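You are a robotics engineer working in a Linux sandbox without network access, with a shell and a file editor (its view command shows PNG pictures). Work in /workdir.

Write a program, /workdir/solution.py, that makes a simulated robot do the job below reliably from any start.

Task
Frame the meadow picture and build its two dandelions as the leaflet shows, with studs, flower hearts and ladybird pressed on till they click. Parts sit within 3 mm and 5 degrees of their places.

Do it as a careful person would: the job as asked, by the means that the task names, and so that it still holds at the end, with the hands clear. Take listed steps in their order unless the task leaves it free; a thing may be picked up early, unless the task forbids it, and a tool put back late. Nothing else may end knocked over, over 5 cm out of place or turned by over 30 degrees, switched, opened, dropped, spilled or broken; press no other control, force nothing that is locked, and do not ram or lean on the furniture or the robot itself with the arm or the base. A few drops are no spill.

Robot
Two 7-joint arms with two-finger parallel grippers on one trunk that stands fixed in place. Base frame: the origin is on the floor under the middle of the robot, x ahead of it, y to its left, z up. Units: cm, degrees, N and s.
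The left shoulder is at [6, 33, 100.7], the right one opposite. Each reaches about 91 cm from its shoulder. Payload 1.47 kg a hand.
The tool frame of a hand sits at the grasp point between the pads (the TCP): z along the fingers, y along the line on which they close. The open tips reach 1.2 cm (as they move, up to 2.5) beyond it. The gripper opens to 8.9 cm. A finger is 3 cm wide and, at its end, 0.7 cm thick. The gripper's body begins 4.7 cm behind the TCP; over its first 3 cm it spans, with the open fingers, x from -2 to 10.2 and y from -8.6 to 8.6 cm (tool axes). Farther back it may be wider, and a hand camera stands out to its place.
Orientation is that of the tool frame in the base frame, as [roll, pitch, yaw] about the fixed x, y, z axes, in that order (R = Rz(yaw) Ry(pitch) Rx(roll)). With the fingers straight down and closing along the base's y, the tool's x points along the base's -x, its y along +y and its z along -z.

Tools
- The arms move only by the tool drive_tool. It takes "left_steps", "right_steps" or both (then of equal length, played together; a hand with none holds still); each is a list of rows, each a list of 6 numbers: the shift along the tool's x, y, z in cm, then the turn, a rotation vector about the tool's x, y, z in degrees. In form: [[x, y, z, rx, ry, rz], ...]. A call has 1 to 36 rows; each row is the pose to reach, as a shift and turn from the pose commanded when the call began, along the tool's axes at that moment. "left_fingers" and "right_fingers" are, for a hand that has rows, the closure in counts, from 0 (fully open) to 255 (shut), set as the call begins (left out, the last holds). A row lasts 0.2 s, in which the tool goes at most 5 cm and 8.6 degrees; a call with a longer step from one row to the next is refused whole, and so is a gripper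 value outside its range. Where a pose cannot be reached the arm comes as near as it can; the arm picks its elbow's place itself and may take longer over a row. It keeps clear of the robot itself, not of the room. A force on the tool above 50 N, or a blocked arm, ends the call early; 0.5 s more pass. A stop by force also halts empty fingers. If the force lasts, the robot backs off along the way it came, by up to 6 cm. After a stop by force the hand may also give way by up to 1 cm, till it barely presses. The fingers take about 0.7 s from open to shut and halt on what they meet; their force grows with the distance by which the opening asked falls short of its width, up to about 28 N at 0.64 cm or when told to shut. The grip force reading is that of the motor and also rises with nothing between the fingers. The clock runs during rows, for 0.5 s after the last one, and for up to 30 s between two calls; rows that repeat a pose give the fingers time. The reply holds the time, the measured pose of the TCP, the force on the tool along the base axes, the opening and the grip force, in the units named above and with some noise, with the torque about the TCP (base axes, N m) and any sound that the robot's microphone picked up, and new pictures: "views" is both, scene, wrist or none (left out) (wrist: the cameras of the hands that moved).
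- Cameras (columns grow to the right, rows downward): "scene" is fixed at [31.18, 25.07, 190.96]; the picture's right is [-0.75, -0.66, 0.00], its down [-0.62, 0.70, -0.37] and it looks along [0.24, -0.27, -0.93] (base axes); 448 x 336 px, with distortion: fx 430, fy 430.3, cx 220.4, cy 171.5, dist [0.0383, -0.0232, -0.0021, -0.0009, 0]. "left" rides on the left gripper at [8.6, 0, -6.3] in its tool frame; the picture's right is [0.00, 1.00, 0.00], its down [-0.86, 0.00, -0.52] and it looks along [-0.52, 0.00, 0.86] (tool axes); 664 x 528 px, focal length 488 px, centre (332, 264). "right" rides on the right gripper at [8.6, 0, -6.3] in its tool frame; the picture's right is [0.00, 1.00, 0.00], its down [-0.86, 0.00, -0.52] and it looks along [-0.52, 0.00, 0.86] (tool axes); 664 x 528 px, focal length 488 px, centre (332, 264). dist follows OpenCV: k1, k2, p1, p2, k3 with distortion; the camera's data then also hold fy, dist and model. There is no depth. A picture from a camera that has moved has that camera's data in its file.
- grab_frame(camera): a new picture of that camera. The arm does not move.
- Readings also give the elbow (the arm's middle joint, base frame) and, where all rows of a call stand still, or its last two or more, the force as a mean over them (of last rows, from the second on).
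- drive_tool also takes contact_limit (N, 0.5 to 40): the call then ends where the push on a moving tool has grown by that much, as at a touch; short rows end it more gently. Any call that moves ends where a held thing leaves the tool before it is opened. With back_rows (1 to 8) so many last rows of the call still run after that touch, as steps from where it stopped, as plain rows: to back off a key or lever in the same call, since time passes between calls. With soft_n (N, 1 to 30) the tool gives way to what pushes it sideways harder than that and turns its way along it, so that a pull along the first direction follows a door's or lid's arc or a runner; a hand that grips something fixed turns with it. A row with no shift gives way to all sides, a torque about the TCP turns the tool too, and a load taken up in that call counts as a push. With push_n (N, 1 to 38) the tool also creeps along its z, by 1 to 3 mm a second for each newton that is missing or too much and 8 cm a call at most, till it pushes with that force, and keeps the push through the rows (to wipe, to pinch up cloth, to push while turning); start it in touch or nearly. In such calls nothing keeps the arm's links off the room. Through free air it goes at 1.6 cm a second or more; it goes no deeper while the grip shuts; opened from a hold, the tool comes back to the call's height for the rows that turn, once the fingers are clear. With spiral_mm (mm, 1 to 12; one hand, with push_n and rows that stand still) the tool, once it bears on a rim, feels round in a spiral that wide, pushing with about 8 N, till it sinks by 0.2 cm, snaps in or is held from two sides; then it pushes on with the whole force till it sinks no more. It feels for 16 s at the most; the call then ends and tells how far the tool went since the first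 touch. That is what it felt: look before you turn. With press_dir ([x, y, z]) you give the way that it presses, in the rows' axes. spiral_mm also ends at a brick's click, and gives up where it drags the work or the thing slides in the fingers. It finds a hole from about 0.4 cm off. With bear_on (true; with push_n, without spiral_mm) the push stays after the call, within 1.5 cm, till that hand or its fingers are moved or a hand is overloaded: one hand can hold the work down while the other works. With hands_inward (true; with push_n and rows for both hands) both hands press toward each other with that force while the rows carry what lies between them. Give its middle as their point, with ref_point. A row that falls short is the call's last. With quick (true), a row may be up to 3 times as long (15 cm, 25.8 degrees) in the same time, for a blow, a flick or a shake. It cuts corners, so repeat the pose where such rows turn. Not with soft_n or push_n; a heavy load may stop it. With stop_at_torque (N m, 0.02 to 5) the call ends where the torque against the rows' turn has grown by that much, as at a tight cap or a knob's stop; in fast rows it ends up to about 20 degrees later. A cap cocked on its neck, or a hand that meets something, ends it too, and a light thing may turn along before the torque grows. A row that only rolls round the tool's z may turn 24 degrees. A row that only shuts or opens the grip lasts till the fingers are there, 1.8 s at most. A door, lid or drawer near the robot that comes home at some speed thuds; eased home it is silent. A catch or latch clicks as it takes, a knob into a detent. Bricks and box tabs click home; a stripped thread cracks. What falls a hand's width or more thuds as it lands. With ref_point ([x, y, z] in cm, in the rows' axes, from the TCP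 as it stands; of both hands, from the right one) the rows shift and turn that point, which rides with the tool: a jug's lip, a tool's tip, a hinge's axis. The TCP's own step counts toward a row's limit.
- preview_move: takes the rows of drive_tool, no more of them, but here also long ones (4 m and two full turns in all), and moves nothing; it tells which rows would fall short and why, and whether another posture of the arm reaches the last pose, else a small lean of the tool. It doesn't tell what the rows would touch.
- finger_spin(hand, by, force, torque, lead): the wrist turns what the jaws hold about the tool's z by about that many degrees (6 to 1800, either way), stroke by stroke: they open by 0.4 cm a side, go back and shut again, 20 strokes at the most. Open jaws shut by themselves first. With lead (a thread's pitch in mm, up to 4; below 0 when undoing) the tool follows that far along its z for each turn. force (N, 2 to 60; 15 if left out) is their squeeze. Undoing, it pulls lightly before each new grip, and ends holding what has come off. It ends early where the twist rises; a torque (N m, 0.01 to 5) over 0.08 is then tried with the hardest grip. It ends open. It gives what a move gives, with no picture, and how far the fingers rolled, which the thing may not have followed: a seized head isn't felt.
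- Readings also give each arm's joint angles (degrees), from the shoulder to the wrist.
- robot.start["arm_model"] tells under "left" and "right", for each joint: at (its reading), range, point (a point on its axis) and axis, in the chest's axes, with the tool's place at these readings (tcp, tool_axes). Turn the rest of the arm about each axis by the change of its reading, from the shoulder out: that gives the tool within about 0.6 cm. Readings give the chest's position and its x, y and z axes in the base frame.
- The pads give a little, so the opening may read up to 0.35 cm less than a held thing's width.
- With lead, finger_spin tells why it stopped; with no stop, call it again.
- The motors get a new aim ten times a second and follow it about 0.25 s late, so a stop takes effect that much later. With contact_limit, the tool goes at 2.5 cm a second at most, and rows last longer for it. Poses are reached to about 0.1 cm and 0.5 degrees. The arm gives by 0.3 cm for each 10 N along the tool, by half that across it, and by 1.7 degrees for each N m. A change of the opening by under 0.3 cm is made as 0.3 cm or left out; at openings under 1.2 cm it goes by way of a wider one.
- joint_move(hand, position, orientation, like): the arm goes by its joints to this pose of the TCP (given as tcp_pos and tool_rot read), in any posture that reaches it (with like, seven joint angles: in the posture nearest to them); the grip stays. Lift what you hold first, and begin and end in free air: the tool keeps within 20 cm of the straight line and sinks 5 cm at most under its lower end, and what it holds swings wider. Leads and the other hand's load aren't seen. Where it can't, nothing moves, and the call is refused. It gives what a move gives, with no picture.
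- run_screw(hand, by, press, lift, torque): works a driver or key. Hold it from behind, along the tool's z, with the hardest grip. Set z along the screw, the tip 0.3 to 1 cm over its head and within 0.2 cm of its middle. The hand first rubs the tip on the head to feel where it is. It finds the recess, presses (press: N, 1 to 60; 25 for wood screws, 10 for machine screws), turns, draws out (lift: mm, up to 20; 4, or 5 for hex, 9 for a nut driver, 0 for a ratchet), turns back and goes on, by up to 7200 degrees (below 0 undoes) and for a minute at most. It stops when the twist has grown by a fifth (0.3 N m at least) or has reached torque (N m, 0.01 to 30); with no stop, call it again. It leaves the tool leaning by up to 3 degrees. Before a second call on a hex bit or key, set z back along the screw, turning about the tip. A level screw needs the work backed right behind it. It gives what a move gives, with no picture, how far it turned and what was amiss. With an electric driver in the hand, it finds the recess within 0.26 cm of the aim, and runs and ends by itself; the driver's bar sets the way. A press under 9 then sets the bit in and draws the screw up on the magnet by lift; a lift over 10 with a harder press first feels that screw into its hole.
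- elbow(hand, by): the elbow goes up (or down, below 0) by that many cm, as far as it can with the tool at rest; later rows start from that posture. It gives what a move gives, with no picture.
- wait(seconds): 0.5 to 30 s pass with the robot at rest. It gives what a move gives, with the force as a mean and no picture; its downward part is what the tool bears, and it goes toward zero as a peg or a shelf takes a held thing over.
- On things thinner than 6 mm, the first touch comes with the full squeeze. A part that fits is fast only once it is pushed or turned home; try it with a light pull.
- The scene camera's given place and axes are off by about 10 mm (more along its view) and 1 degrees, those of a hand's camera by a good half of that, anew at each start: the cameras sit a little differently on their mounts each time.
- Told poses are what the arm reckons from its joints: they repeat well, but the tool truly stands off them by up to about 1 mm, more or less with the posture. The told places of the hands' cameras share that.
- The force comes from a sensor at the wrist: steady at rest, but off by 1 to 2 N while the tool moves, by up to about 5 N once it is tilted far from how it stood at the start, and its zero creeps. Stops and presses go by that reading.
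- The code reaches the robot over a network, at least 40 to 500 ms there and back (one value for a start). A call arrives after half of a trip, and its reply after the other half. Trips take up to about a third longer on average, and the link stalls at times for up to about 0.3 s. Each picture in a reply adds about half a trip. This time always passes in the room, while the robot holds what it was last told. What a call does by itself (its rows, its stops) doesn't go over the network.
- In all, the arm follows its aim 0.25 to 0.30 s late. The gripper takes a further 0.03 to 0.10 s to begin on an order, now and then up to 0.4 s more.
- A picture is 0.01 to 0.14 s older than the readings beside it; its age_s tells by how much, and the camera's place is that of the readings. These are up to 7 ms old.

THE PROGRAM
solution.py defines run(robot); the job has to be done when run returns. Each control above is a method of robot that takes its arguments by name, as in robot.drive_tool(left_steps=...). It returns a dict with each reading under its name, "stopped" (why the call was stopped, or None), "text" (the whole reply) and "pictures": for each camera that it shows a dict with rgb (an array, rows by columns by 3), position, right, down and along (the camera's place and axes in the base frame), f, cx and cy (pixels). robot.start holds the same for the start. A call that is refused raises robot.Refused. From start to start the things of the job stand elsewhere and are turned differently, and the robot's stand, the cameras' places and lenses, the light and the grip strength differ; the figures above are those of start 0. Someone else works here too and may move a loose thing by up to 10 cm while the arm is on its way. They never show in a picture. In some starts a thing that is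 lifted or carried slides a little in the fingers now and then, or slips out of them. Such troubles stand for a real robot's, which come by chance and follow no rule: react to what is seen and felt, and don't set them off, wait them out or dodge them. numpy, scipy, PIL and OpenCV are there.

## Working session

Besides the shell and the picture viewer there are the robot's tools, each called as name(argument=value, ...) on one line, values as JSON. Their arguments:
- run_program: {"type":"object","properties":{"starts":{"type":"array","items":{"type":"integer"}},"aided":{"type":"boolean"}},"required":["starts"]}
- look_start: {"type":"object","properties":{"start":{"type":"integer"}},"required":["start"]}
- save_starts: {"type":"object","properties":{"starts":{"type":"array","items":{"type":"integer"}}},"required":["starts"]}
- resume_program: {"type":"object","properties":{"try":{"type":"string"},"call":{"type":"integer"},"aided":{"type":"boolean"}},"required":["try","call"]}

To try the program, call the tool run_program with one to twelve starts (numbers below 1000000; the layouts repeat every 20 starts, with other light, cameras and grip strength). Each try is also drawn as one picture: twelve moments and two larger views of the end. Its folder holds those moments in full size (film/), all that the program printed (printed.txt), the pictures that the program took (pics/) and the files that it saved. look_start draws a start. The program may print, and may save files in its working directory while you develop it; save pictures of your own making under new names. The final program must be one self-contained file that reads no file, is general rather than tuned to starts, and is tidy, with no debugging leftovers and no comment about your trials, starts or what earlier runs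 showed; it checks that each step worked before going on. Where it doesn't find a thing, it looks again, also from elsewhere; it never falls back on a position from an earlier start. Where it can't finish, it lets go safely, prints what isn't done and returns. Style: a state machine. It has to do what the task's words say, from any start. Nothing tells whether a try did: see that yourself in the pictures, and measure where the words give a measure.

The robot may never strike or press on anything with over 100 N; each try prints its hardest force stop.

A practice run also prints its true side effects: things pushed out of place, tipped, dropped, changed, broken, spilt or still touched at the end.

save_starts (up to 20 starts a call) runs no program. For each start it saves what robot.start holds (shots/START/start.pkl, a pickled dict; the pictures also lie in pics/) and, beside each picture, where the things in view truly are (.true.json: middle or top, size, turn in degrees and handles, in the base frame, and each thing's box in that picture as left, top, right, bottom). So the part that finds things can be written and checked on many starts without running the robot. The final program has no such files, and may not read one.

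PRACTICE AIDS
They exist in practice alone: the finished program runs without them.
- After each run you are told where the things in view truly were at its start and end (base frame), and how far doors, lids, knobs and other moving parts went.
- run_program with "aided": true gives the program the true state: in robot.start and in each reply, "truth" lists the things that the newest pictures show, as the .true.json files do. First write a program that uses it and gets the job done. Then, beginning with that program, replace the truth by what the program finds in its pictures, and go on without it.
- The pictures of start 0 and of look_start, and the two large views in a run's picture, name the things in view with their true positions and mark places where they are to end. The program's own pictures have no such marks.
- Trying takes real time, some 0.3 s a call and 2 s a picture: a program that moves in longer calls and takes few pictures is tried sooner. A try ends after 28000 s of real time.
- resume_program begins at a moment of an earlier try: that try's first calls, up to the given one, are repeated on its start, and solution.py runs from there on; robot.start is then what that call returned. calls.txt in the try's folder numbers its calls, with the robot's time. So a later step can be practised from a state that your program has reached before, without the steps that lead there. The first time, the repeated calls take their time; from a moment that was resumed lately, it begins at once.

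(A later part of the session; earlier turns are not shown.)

View /workdir/v/s0.png

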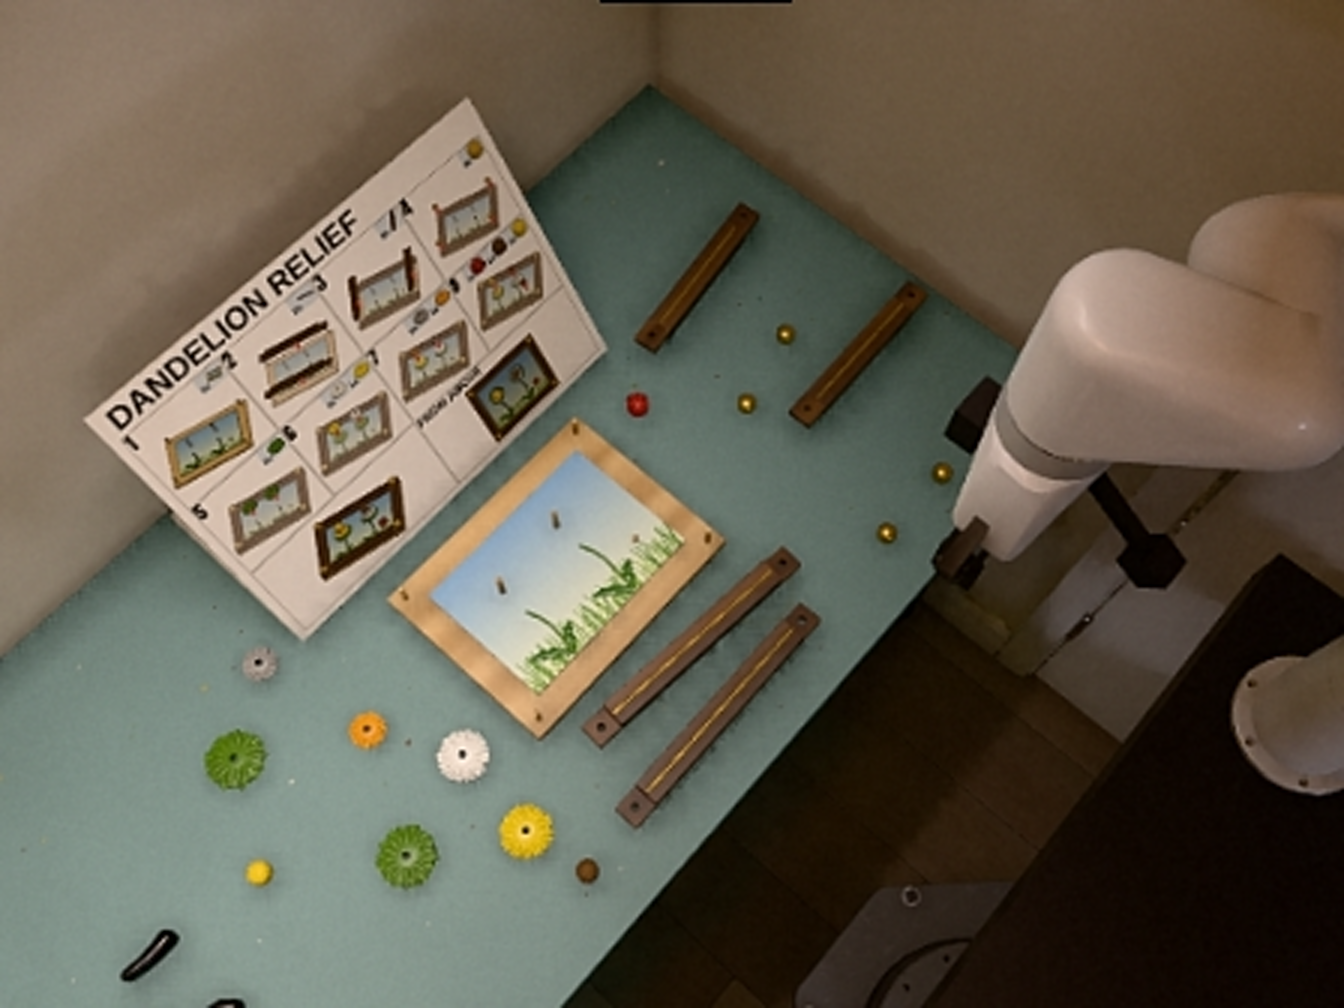

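View /workdir/v/all0.png

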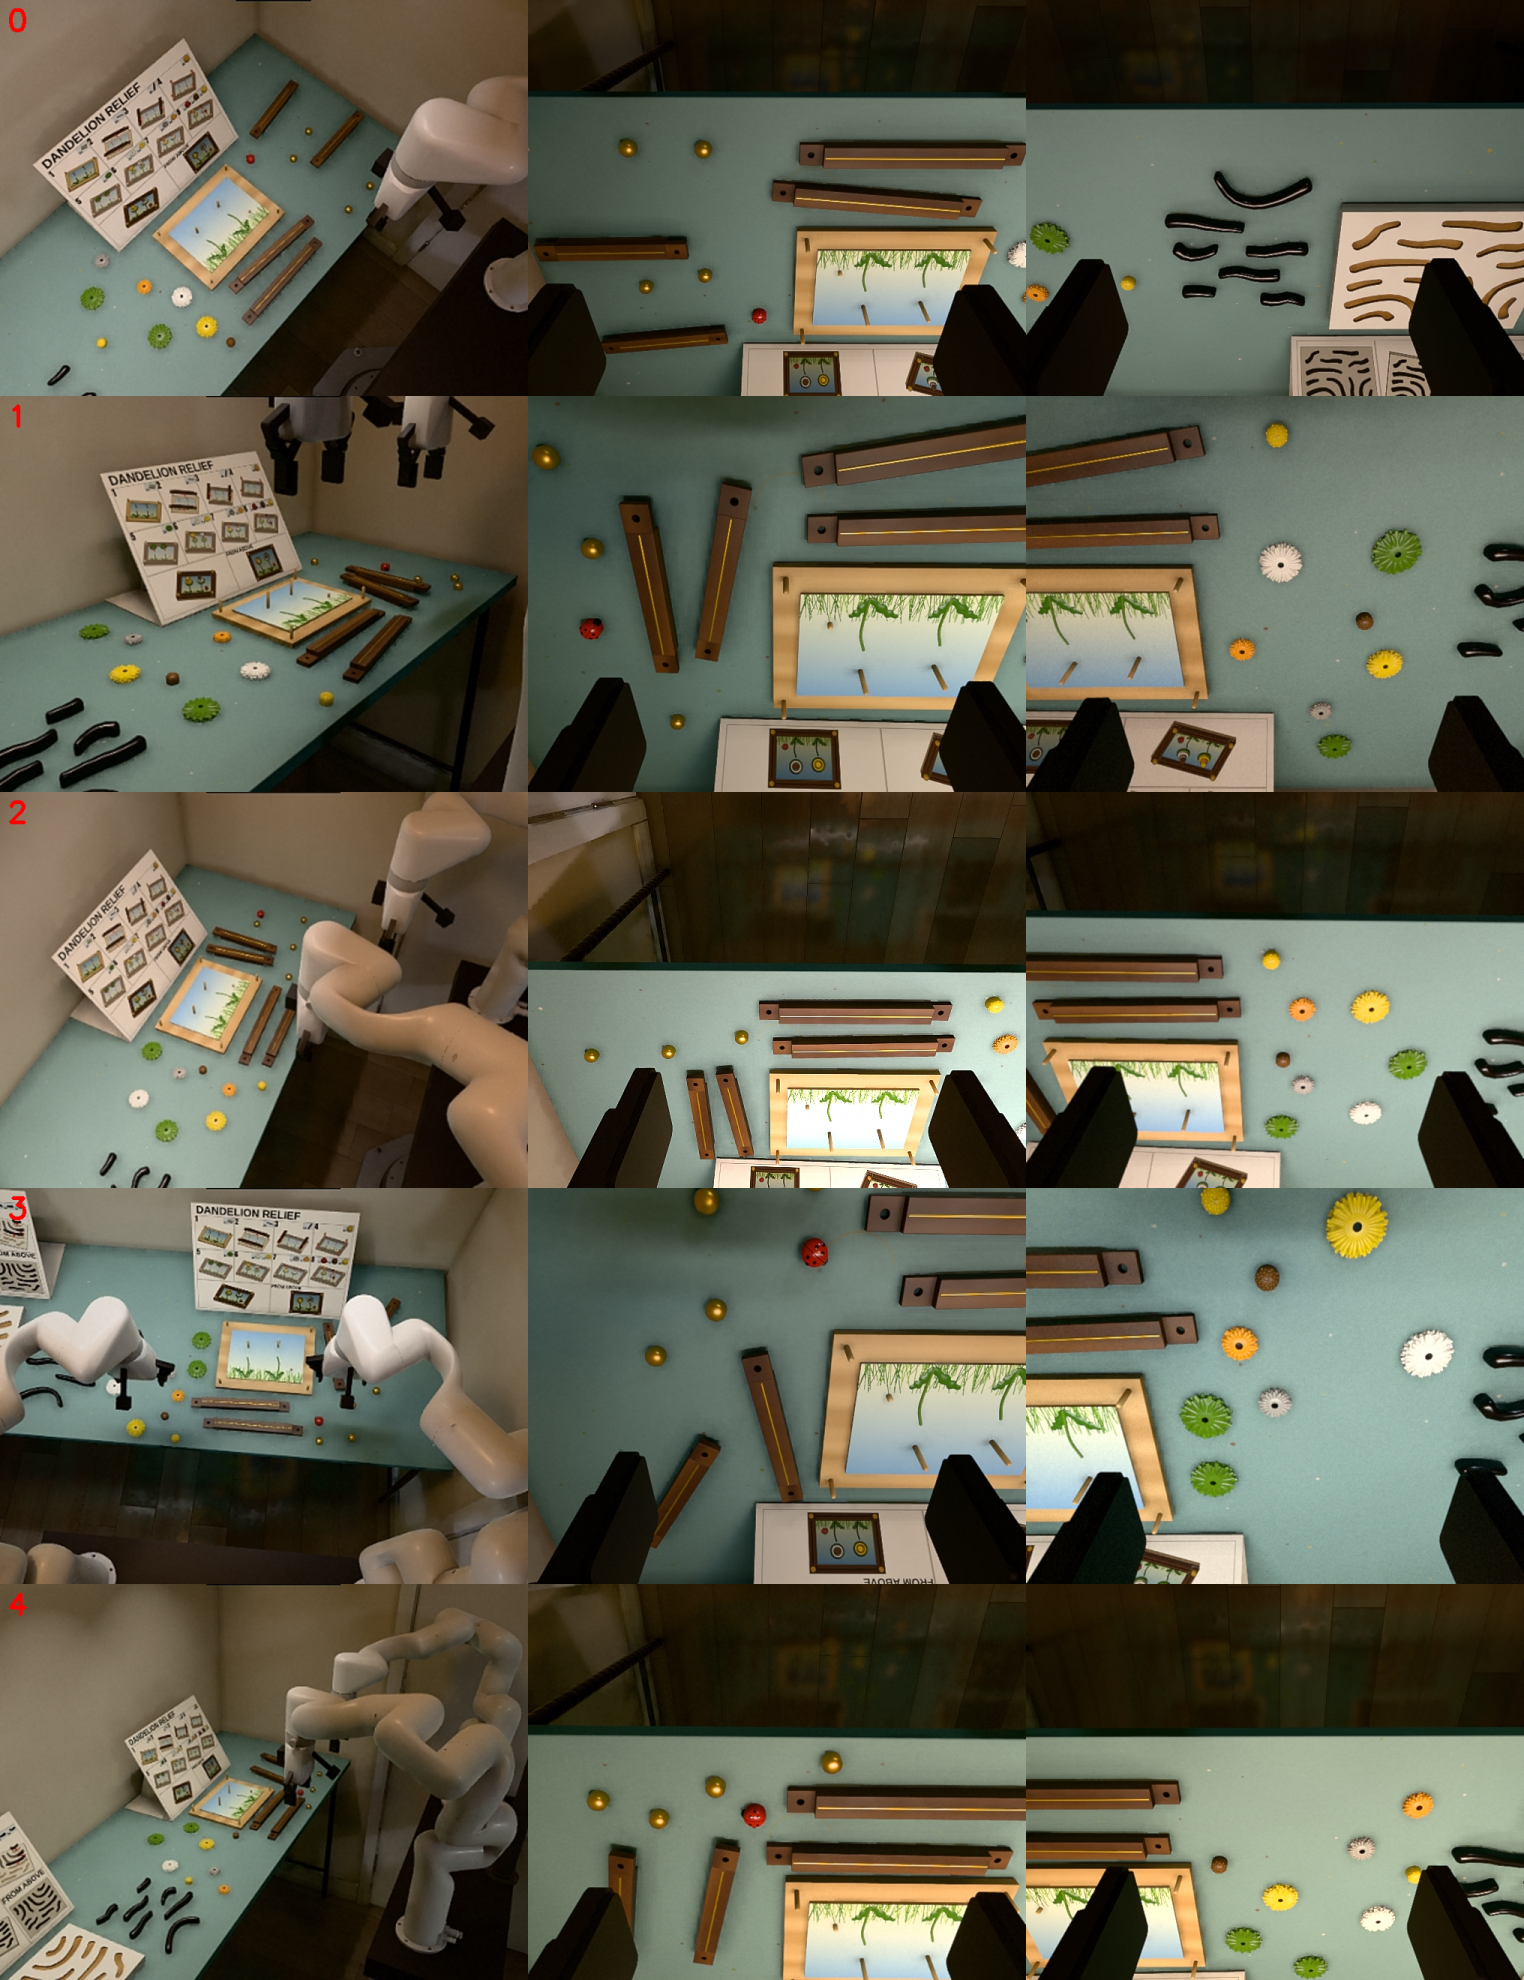

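View /workdir/v/all1.png

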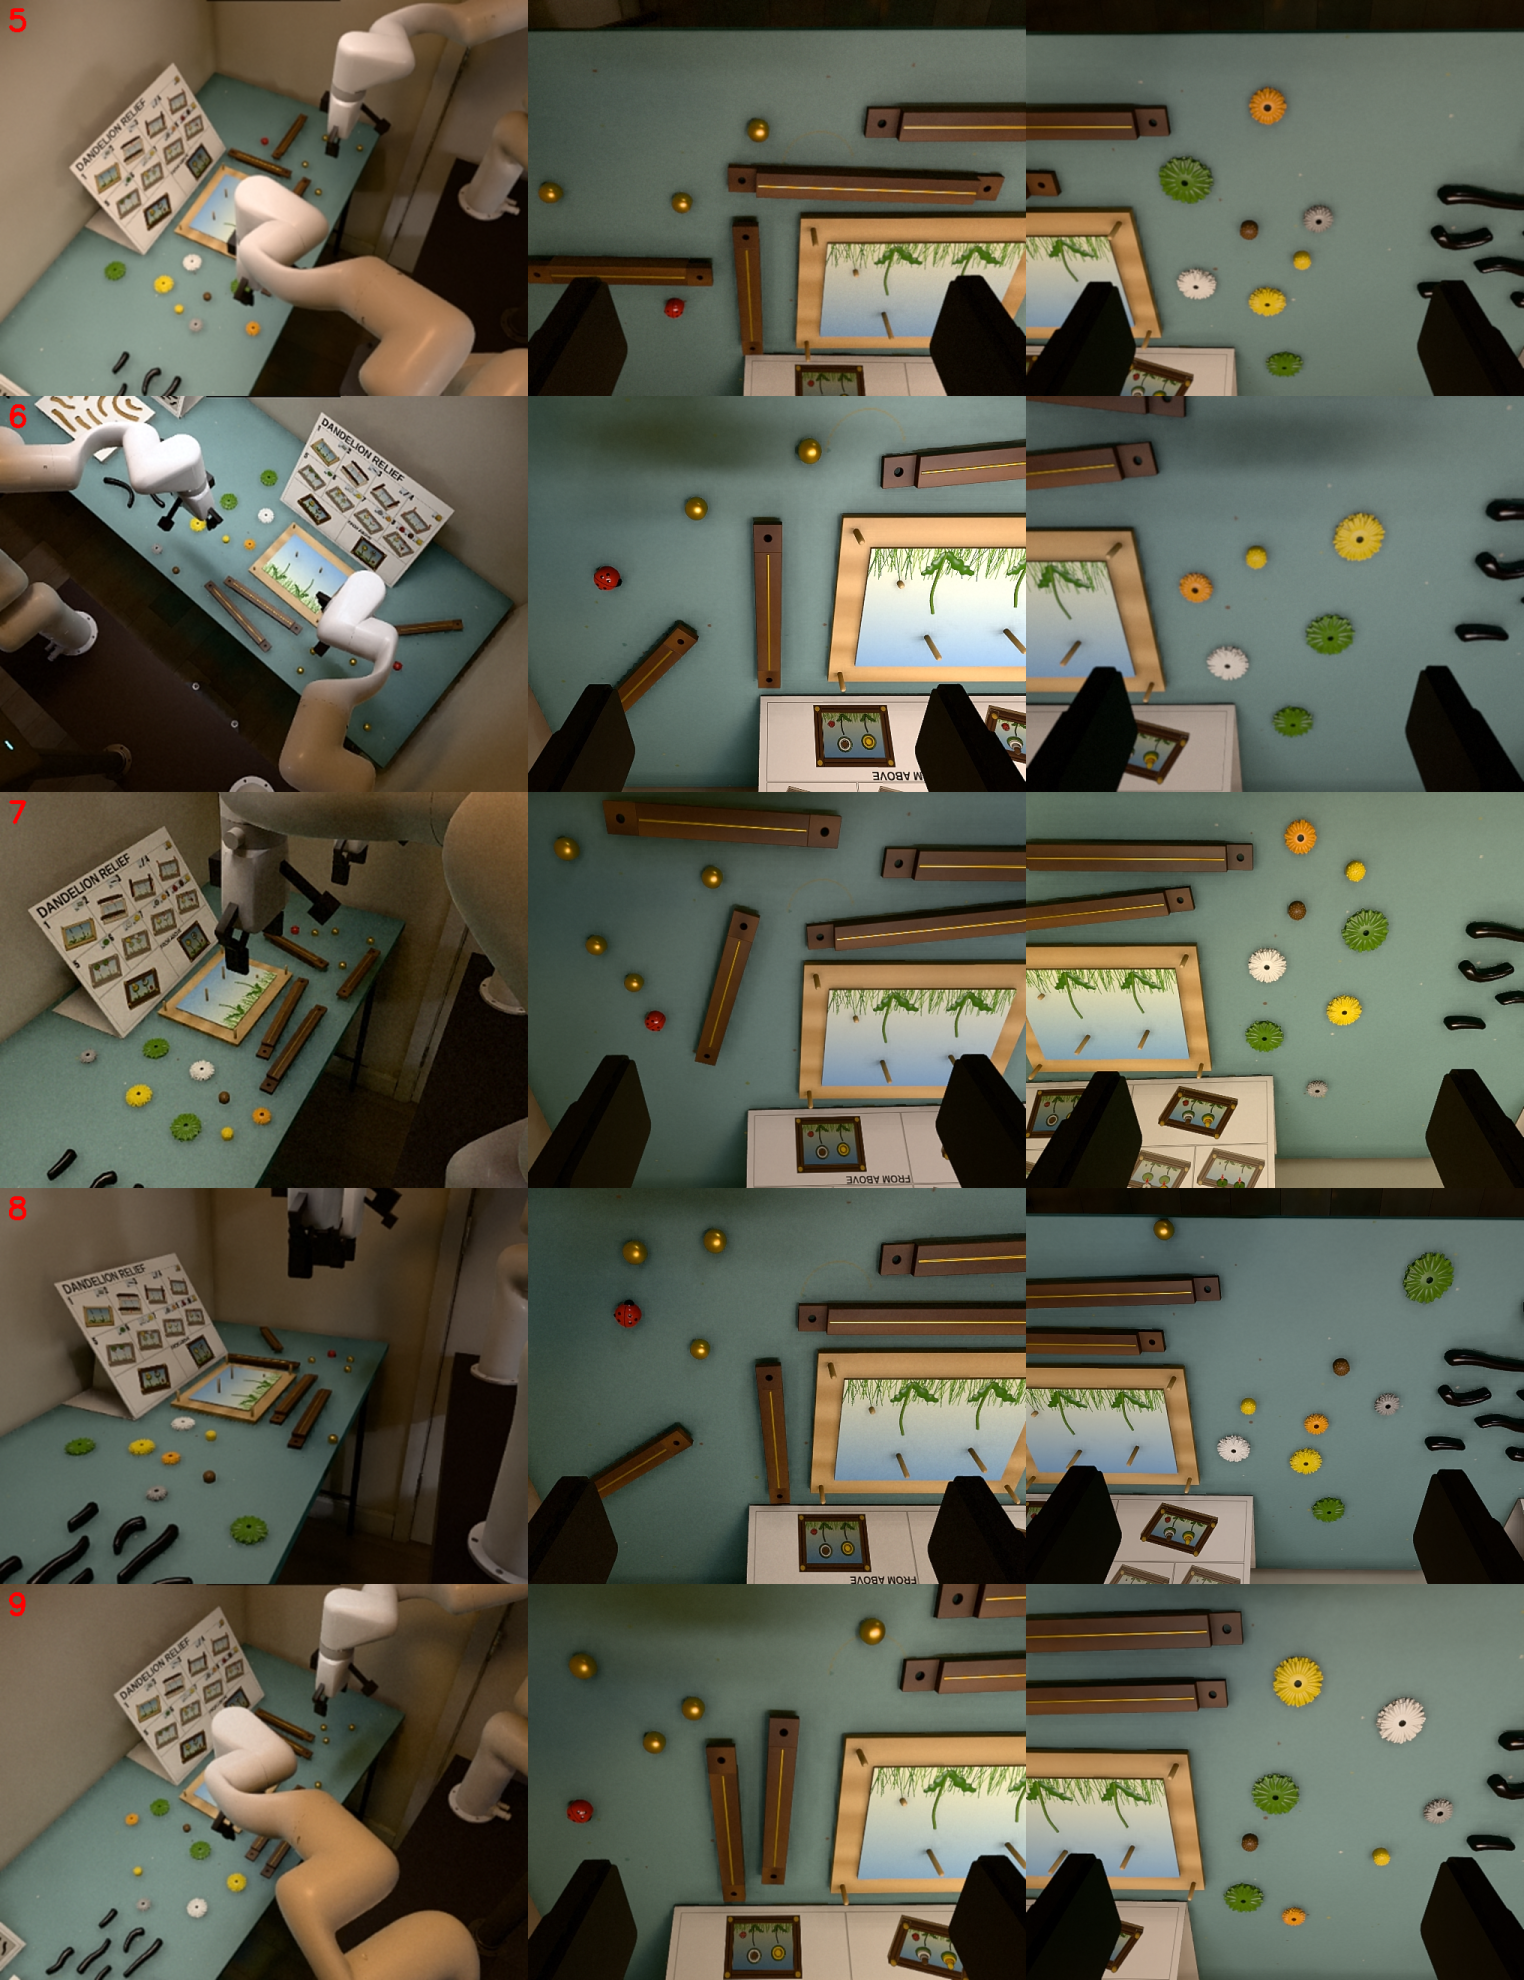

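View /workdir/v/all2.png

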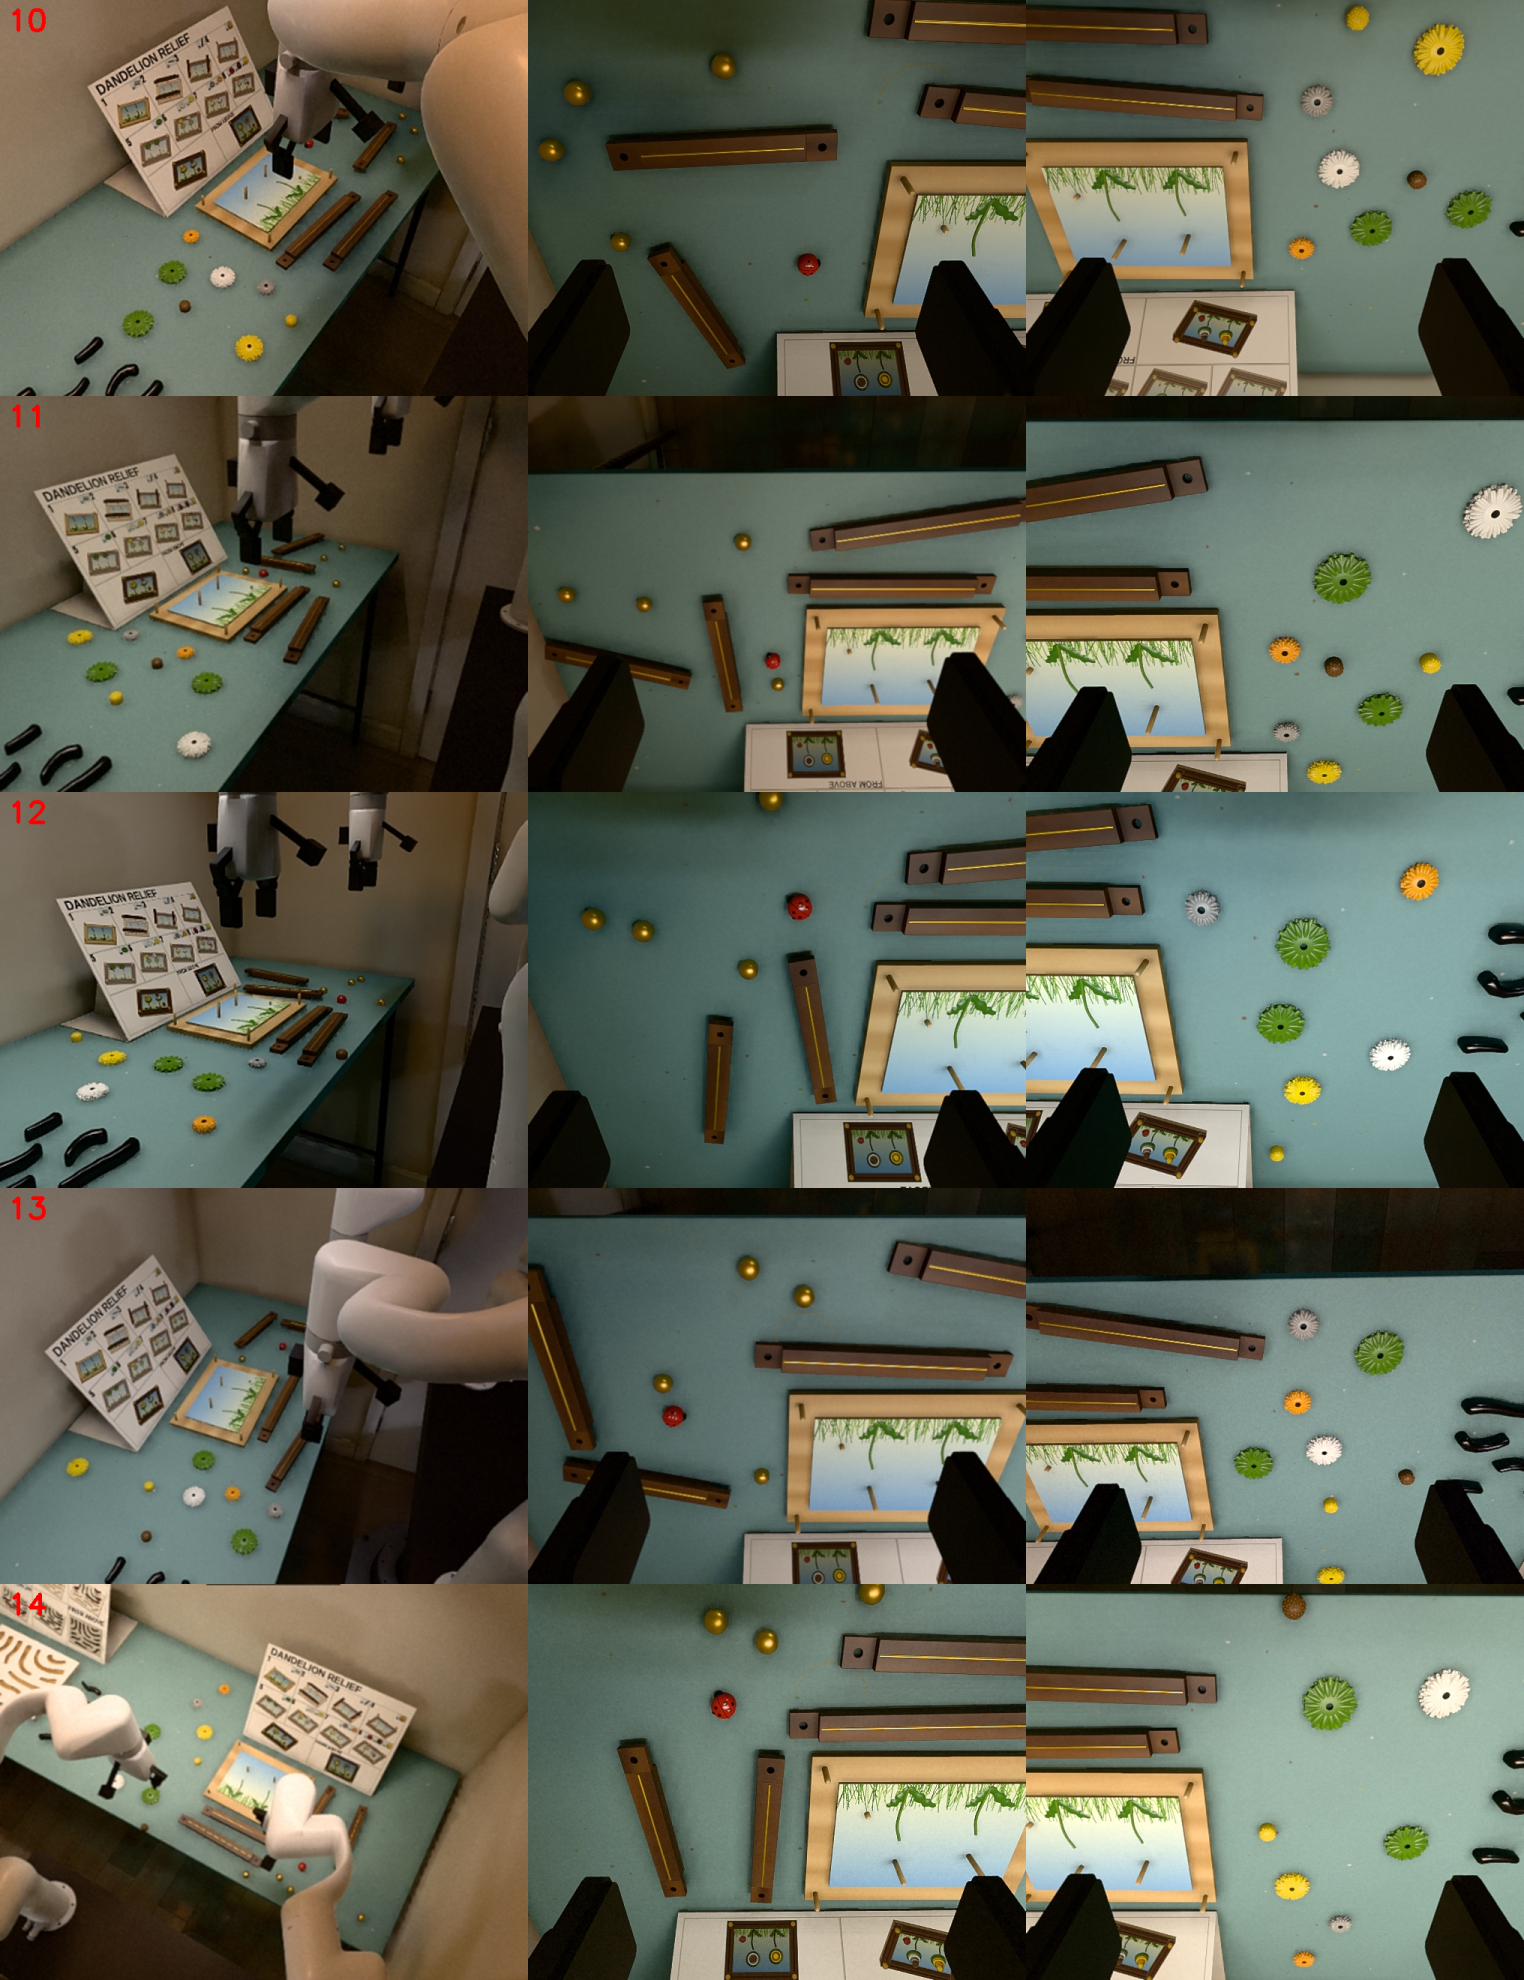

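View /workdir/v/all3.png

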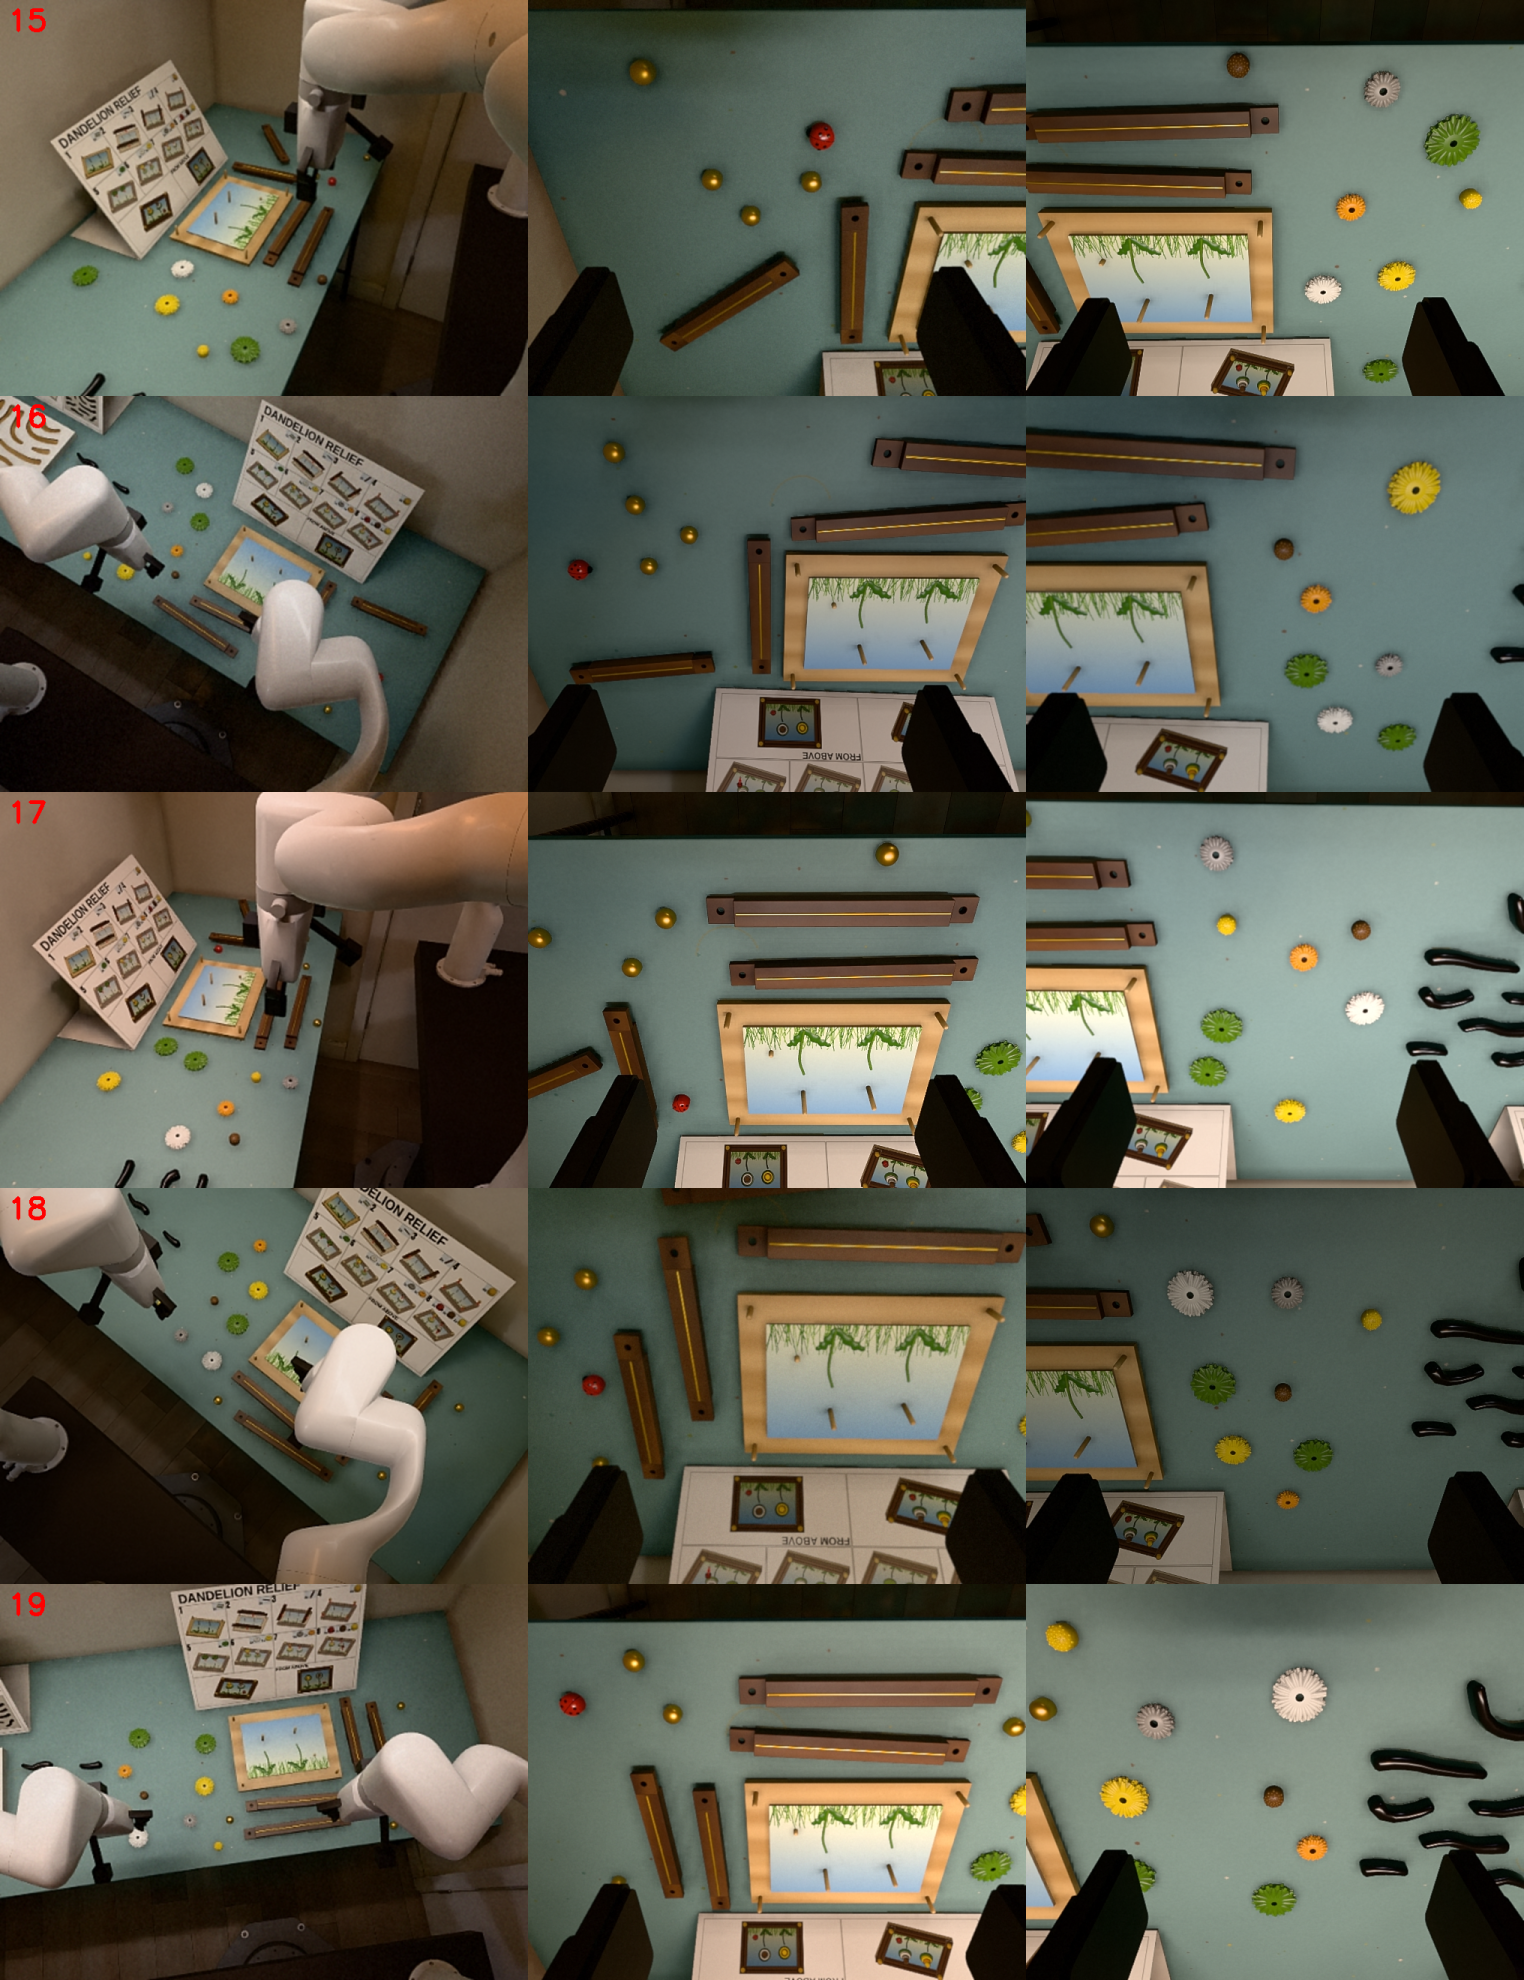

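```bash
cd /workdir && python3 -c "
import json,pickle
for i in range(20):
    T={}
    for c in ['scene','left','right']:
        for t in json.load(open(f'shots/{i}/pics/000_{c}.true.json'))['things']:
            T[(t['name'],tuple(t['centre']))]=t
    s=pickle.load(open(f'shots/{i}/start.pkl','rb'))
    print(i,len(T),'L',s['left_tcp_pos'],s['left_tool_rot'],'R',s['right_tcp_pos'],s['right_tool_rot'],s['chest position'], 'f',s['pictures']['left']['f'],s['pictures']['right']['f'])
    print('   ',' | '.join(f\"{k[0].split()[0][:5]} {k[1][0]:.0f},{k[1][1]:.0f}\"+(f\" y{t['yaw']:.0f}\" if 'rail' in k[0] else '') for k,t in sorted(T.items())), set(t['foot_top_z'][0] for t in T.values()))
"
```

```text
0 16 L [34.31, 61.41, 108.97] [179.9, 0.1, -179.9] R [36.43, -14.32, 108.42] [-180.0, 0.0, -180.0] [-0.02, 0.01, 100.69] f 488.1 488.1
    calyx 58,30 | calyx 76,34 | corne 46,-31 | corne 46,-23 | corne 65,-24 | corne 67,-33 | flowe 46,20 | flowe 67,39 | long 46,2 y-90 | long 52,-2 y-95 | short 60,-36 y91 | short 78,-32 y98 | small 69,24 | small 81,27 | wide 52,21 | wide 61,20 {74.0}
1 16 L [42.38, 18.65, 105.27] [-180.0, 0.0, -179.9] R [43.68, -15.34, 100.76] [-179.9, -0.1, 179.8] [0.01, -0.01, 100.72] f 488.1 488.1
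    calyx 50,32 | calyx 83,28 | corne 42,-36 | corne 44,-40 | corne 50,-34 | corne 75,-29 | flowe 38,19 | flowe 59,30 | long 41,-1 y99 | long 48,-0 y-88 | short 54,-22 y-13 | short 55,-29 y180 | small 64,14 | small 75,25 | wide 51,19 | wide 66,33 {74.0}
2 16 L [43.84, 14.83, 106.0] [-180.0, 0.0, 180.0] R [36.43, -14.34, 108.62] [-180.0, 0.0, -180.0] [-0.03, 0.0, 100.7] f 488.1 488.1
    calyx 70,33 | calyx 84,16 | corne 60,-20 | corne 63,-32 | corne 64,-43 | corne 77,-36 | flowe 54,14 | flowe 70,16 | long 56,-5 y90 | long 62,-3 y92 | short 76,-22 y7 | short 77,-28 y0 | small 61,18 | small 75,18 | wide 61,26 | wide 80,28 {74.0}
3 16 L [48.22, 22.99, 98.99] [-180.0, 0.1, -179.8] R [52.0, -21.32, 99.39] [-180.0, 0.0, 180.0] [-0.0, 0.02, 100.69] f 488.1 488.1
    calyx 62,15 | calyx 71,15 | corne 44,-19 | corne 46,-27 | corne 55,-27 | corne 60,-34 | flowe 42,18 | flowe 48,22 | long 47,-2 y-90 | long 52,2 y-88 | short 69,-22 y12 | short 79,-34 y-30 | small 54,19 | small 60,22 | wide 44,29 | wide 55,36 {74.0}
4 16 L [44.09, 24.98, 101.1] [-180.0, 0.0, -179.9] R [44.73, -11.9, 98.89] [180.0, 0.0, 179.9] [0.0, -0.01, 100.7] f 488.1 488.1
    calyx 82,20 | calyx 88,30 | corne 52,-8 | corne 55,-18 | corne 56,-30 | corne 59,-24 | flowe 67,18 | flowe 68,43 | long 56,2 y-90 | long 63,-1 y-91 | short 71,-20 y-13 | short 72,-31 y-13 | small 58,41 | small 64,36 | wide 73,26 | wide 77,39 {74.0}
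5 16 L [44.28, 29.88, 100.66] [180.0, 0.1, -180.0] R [44.19, -13.84, 99.26] [180.0, 0.1, 180.0] [0.0, -0.01, 100.7] f 488.1 488.1
    calyx 53,21 | calyx 84,31 | corne 43,-37 | corne 48,-15 | corne 54,-36 | corne 55,-23 | flowe 60,27 | flowe 64,33 | long 47,7 y-90 | long 53,-6 y-92 | short 64,-31 y-92 | short 67,-17 y0 | small 46,29 | small 58,34 | wide 68,20 | wide 71,29 {74.0}
6 16 L [48.49, 22.37, 99.44] [-179.9, 0.0, 180.0] R [49.63, -22.48, 100.46] [-180.0, 0.0, -179.9] [-0.02, 0.02, 100.71] f 488.1 488.1
    calyx 64,28 | calyx 78,25 | corne 40,-20 | corne 40,-43 | corne 46,-20 | corne 51,-30 | flowe 38,25 | flowe 55,21 | long 40,3 y-96 | long 47,-0 y-85 | short 62,-23 y0 | short 72,-39 y137 | small 39,34 | small 58,14 | wide 53,30 | wide 68,17 {74.0}
7 16 L [42.2, 19.09, 108.71] [180.0, -0.1, -179.9] R [42.24, -18.89, 103.18] [-180.0, 0.0, -180.0] [-0.01, 0.01, 100.69] f 488.1 488.1
    calyx 50,30 | calyx 66,17 | corne 40,-39 | corne 43,-26 | corne 50,-38 | corne 54,-35 | flowe 43,28 | flowe 48,21 | long 42,4 y89 | long 47,-3 y-84 | short 38,-24 y86 | short 55,-25 y162 | small 40,22 | small 76,25 | wide 55,18 | wide 62,28 {74.0}
8 16 L [38.46, 25.81, 108.73] [-179.9, 0.0, 180.0] R [43.59, -15.62, 102.72] [-180.0, 0.0, -180.0] [-0.01, 0.0, 100.68] f 488.1 488.1
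    calyx 41,42 | calyx 78,35 | corne 36,14 | corne 41,-21 | corne 42,-28 | corne 52,-24 | flowe 52,34 | flowe 58,22 | long 42,7 y92 | long 48,-1 y-90 | short 63,-16 y3 | short 68,-34 y125 | small 57,41 | small 61,32 | wide 65,20 | wide 68,30 {74.0}
9 16 L [42.42, 18.44, 102.89] [180.0, 0.0, -180.0] R [45.74, -22.5, 99.61] [-180.0, 0.0, 180.0] [-0.01, 0.02, 100.71] f 488.1 488.1
    calyx 57,19 | calyx 74,14 | corne 43,-15 | corne 45,-39 | corne 49,-30 | corne 52,-34 | flowe 64,16 | flowe 66,32 | long 40,3 y-88 | long 46,1 y-88 | short 60,-23 y-3 | short 62,-28 y0 | small 59,38 | small 78,22 | wide 44,21 | wide 48,31 {74.0}
10 16 L [44.49, 12.78, 105.77] [-180.0, 0.0, 180.0] R [45.17, -26.9, 98.54] [-179.8, 0.1, -179.7] [-0.01, -0.01, 100.7] f 488.1 488.1
    calyx 61,36 | calyx 64,25 | corne 43,-31 | corne 45,-44 | corne 50,-47 | corne 61,-43 | flowe 40,20 | flowe 57,29 | long 40,-7 y-92 | long 47,-2 y-95 | short 50,-32 y93 | short 71,-36 y21 | small 48,17 | small 67,16 | wide 42,28 | wide 55,20 {74.0}
11 16 L [45.1, 10.04, 98.71] [180.0, 0.0, 180.0] R [38.78, -25.26, 108.14] [180.0, 0.0, 180.0] [-0.01, 0.0, 100.71] f 488.1 488.1
    calyx 53,16 | calyx 71,23 | corne 48,-29 | corne 55,-52 | corne 56,-43 | corne 71,-25 | flowe 64,27 | flowe 64,16 | long 46,-8 y-82 | long 53,-11 y-90 | short 65,-33 y4 | short 66,-48 y72 | small 62,11 | small 75,12 | wide 47,29 | wide 83,17 {74.0}
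12 16 L [44.92, 11.29, 101.48] [180.0, 0.0, -180.0] R [43.34, -36.69, 101.74] [-180.0, 0.1, -180.0] [0.0, -0.0, 100.69] f 488.1 488.1
    calyx 51,14 | calyx 61,12 | corne 37,-37 | corne 47,-54 | corne 48,-49 | corne 52,-39 | flowe 36,-5 | flowe 84,11 | long 42,-12 y-85 | long 47,-14 y-90 | short 61,-32 y11 | short 68,-44 y173 | small 45,24 | small 48,4 | wide 66,25 | wide 72,14 {74.0}
13 16 L [39.31, 24.43, 104.7] [-180.0, 0.0, 180.0] R [44.58, -12.44, 101.16] [-180.0, 0.1, 180.0] [0.0, 0.01, 100.69] f 488.1 488.1
    calyx 48,36 | calyx 64,21 | corne 44,-15 | corne 46,-10 | corne 56,-25 | corne 69,-15 | flowe 67,42 | flowe 72,32 | long 45,10 y-100 | long 53,-2 y-92 | short 54,-35 y0 | short 70,-29 y76 | small 44,27 | small 54,27 | wide 62,30 | wide 90,33 {74.0}
14 16 L [40.62, 22.2, 103.35] [180.0, 0.0, -180.0] R [43.92, -14.63, 101.34] [-180.0, 0.0, 180.0] [0.01, 0.01, 100.71] f 488.1 488.1
    calyx 44,28 | calyx 62,38 | corne 38,-8 | corne 40,-20 | corne 41,-16 | corne 42,-40 | flowe 36,24 | flowe 60,21 | long 42,4 y-92 | long 48,-1 y-89 | short 60,-28 y4 | short 62,-16 y-4 | small 77,32 | small 86,27 | wide 43,39 | wide 70,25 {74.0}
15 16 L [43.91, 14.66, 102.33] [-179.9, 0.1, 179.9] R [45.92, -25.31, 98.41] [180.0, 0.0, 180.0] [-0.01, -0.0, 100.7] f 488.1 488.1
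    calyx 49,33 | calyx 87,31 | corne 44,-36 | corne 54,-31 | corne 54,-22 | corne 58,-28 | flowe 41,12 | flowe 55,36 | long 47,2 y-89 | long 53,-1 y-92 | short 66,-17 y5 | short 70,-31 y130 | small 44,25 | small 57,23 | wide 67,30 | wide 69,21 {74.0}
16 16 L [43.38, 16.14, 102.73] [-180.0, 0.0, 180.0] R [42.47, -18.42, 107.61] [180.0, 0.0, -180.0] [-0.0, -0.01, 100.71] f 488.1 488.1
    calyx 66,20 | calyx 79,34 | corne 41,-34 | corne 46,-33 | corne 50,-28 | corne 54,-33 | flowe 42,40 | flowe 50,17 | long 41,5 y87 | long 48,-3 y-85 | short 60,-20 y0 | short 69,-36 y-83 | small 56,21 | small 66,30 | wide 44,29 | wide 75,25 {74.0}
17 16 L [45.84, 19.15, 104.9] [-180.0, 0.0, -180.0] R [43.95, -14.32, 101.9] [-179.9, 0.0, -179.6] [-0.0, 0.01, 100.7] f 488.1 488.1
    calyx 66,13 | calyx 73,10 | corne 41,-5 | corne 47,-26 | corne 49,-39 | corne 52,-30 | flowe 51,14 | flowe 52,29 | long 46,-8 y-90 | long 53,-7 y-89 | short 67,-33 y0 | short 69,-46 y-64 | small 44,14 | small 56,23 | wide 62,31 | wide 81,22 {74.0}
18 16 L [43.06, 24.46, 105.84] [-180.0, 0.2, 180.0] R [49.07, -11.99, 104.13] [180.0, 0.0, -180.0] [-0.0, 0.0, 100.71] f 488.1 488.1
    calyx 57,18 | calyx 68,30 | corne 40,9 | corne 50,-31 | corne 57,-37 | corne 74,-36 | flowe 49,35 | flowe 58,26 | long 41,-10 y96 | long 47,-3 y-91 | short 56,-22 y-178 | short 66,-28 y179 | small 46,26 | small 77,27 | wide 46,16 | wide 67,19 {74.0}
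19 16 L [47.66, 28.01, 98.19] [-180.0, 0.0, 179.9] R [43.22, -16.59, 105.61] [-180.0, 0.1, -180.0] [-0.01, 0.01, 100.7] f 488.1 488.1
    calyx 70,11 | calyx 74,28 | corne 43,-32 | corne 49,-29 | corne 50,8 | corne 73,-40 | flowe 44,11 | flowe 59,28 | long 46,-8 y-90 | long 52,-10 y-93 | short 65,-32 y2 | short 67,-26 y1 | small 51,17 | small 66,32 | wide 49,30 | wide 59,13 {74.0}
```

```bash
cd /workdir && mkdir -p dev && cat > dev/base.py <<'EOF'
import numpy as np, cv2, pickle, json
from scipy.spatial.transform import Rotation as Rot
DOWN=np.diag([-1.,1.,-1.])
def down(yaw=0,pitch=0,roll=0):
    return Rot.from_euler('z',yaw,degrees=True).as_matrix()@Rot.from_euler('y',-pitch,degrees=True).as_matrix()@Rot.from_euler('x',roll,degrees=True).as_matrix()@DOWN
class Arm:
    def __init__(s,robot,name):
        s.r=robot; s.n=name; s.take(robot.start); s.k=0
    def take(s,rep):
        s.rep=rep
        s.p=np.array(rep[s.n+'_tcp_pos'],float); s.R=Rot.from_euler('xyz',rep[s.n+'_tool_rot'],degrees=True).as_matrix()
        s.F=np.array(rep[s.n+'_ft_force']); s.w=rep[s.n+'_width']
    def go(s,p,R=None,step=3.5,hold=1,fingers=None,**kw):
        R=s.R if R is None else R
        d=s.R.T@(np.array(p,float)-s.p); rv=Rot.from_matrix(s.R.T@R).as_rotvec(degrees=True)
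        n=int(max(1,np.ceil(np.linalg.norm(d)/step),np.ceil(np.linalg.norm(rv)/7.5)))
        rows=[list(map(float,np.r_[d,rv]*min(1,(i+1)/n))) for i in range(n+hold)]
        a={s.n+'_steps':rows}
        if fingers is not None: a[s.n+'_fingers']=int(fingers)
        rep=s.r.drive_tool(**a,**kw); s.take(rep)
        if rep['stopped']: print('stopped',rep['stopped'])
        return rep
    def snap(s,tag):
        rep=s.r.grab_frame(camera=s.n)
        pic=dict(rep['pictures'][s.n]); pic.update(p=s.p,R=s.R,w=s.w,truth=rep.get('truth'),hand=s.n)
        pickle.dump(pic,open(f'{tag}.pkl','wb'))
        return pic
EOF
cat dev/base.py > solution.py; cat >> solution.py <<'EOF'
def run(robot):
    print(json.dumps(robot.start.get('truth'))[:6000])
    R=Arm(robot,'right'); L=Arm(robot,'left')
    R.go([55,-2,105],down(0,25)); print(R.rep['text'])
    rep=robot.grab_frame(camera='right'); print(rep['text'], rep.keys())
    R.go([72,4,104],down(0,20)); R.snap('a')
    R.go([72,-10,104],down(0,20)); R.snap('b')
    R.go([72,4,95],down(0,20)); R.snap('c')
    R.go([72,-10,95],down(0,20)); R.snap('d')
    R.go([66,-2,98],down(0,-25)); R.snap('e')
    R.go([58,-2,86],down(0,0)); R.snap('f')
    R.go([46,-10,82],down(0,0)); R.snap('g')
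    R.go([55,-28,82],down(0,0)); R.snap('h')
    R.go([68,-20,82],down(0,0)); R.snap('i')
    for f in [60,120,160,200,230,255]:
        R.go(R.p,fingers=f,hold=3); print(f,R.w)
    R.snap('j')
    L.go([55,25,100],down(0,0))
    L.go([55,23,82],down(0,0)); L.snap('k')
    L.go([68,30,84],down(0,0)); L.snap('l')
EOF
```

```text
(no output)
```

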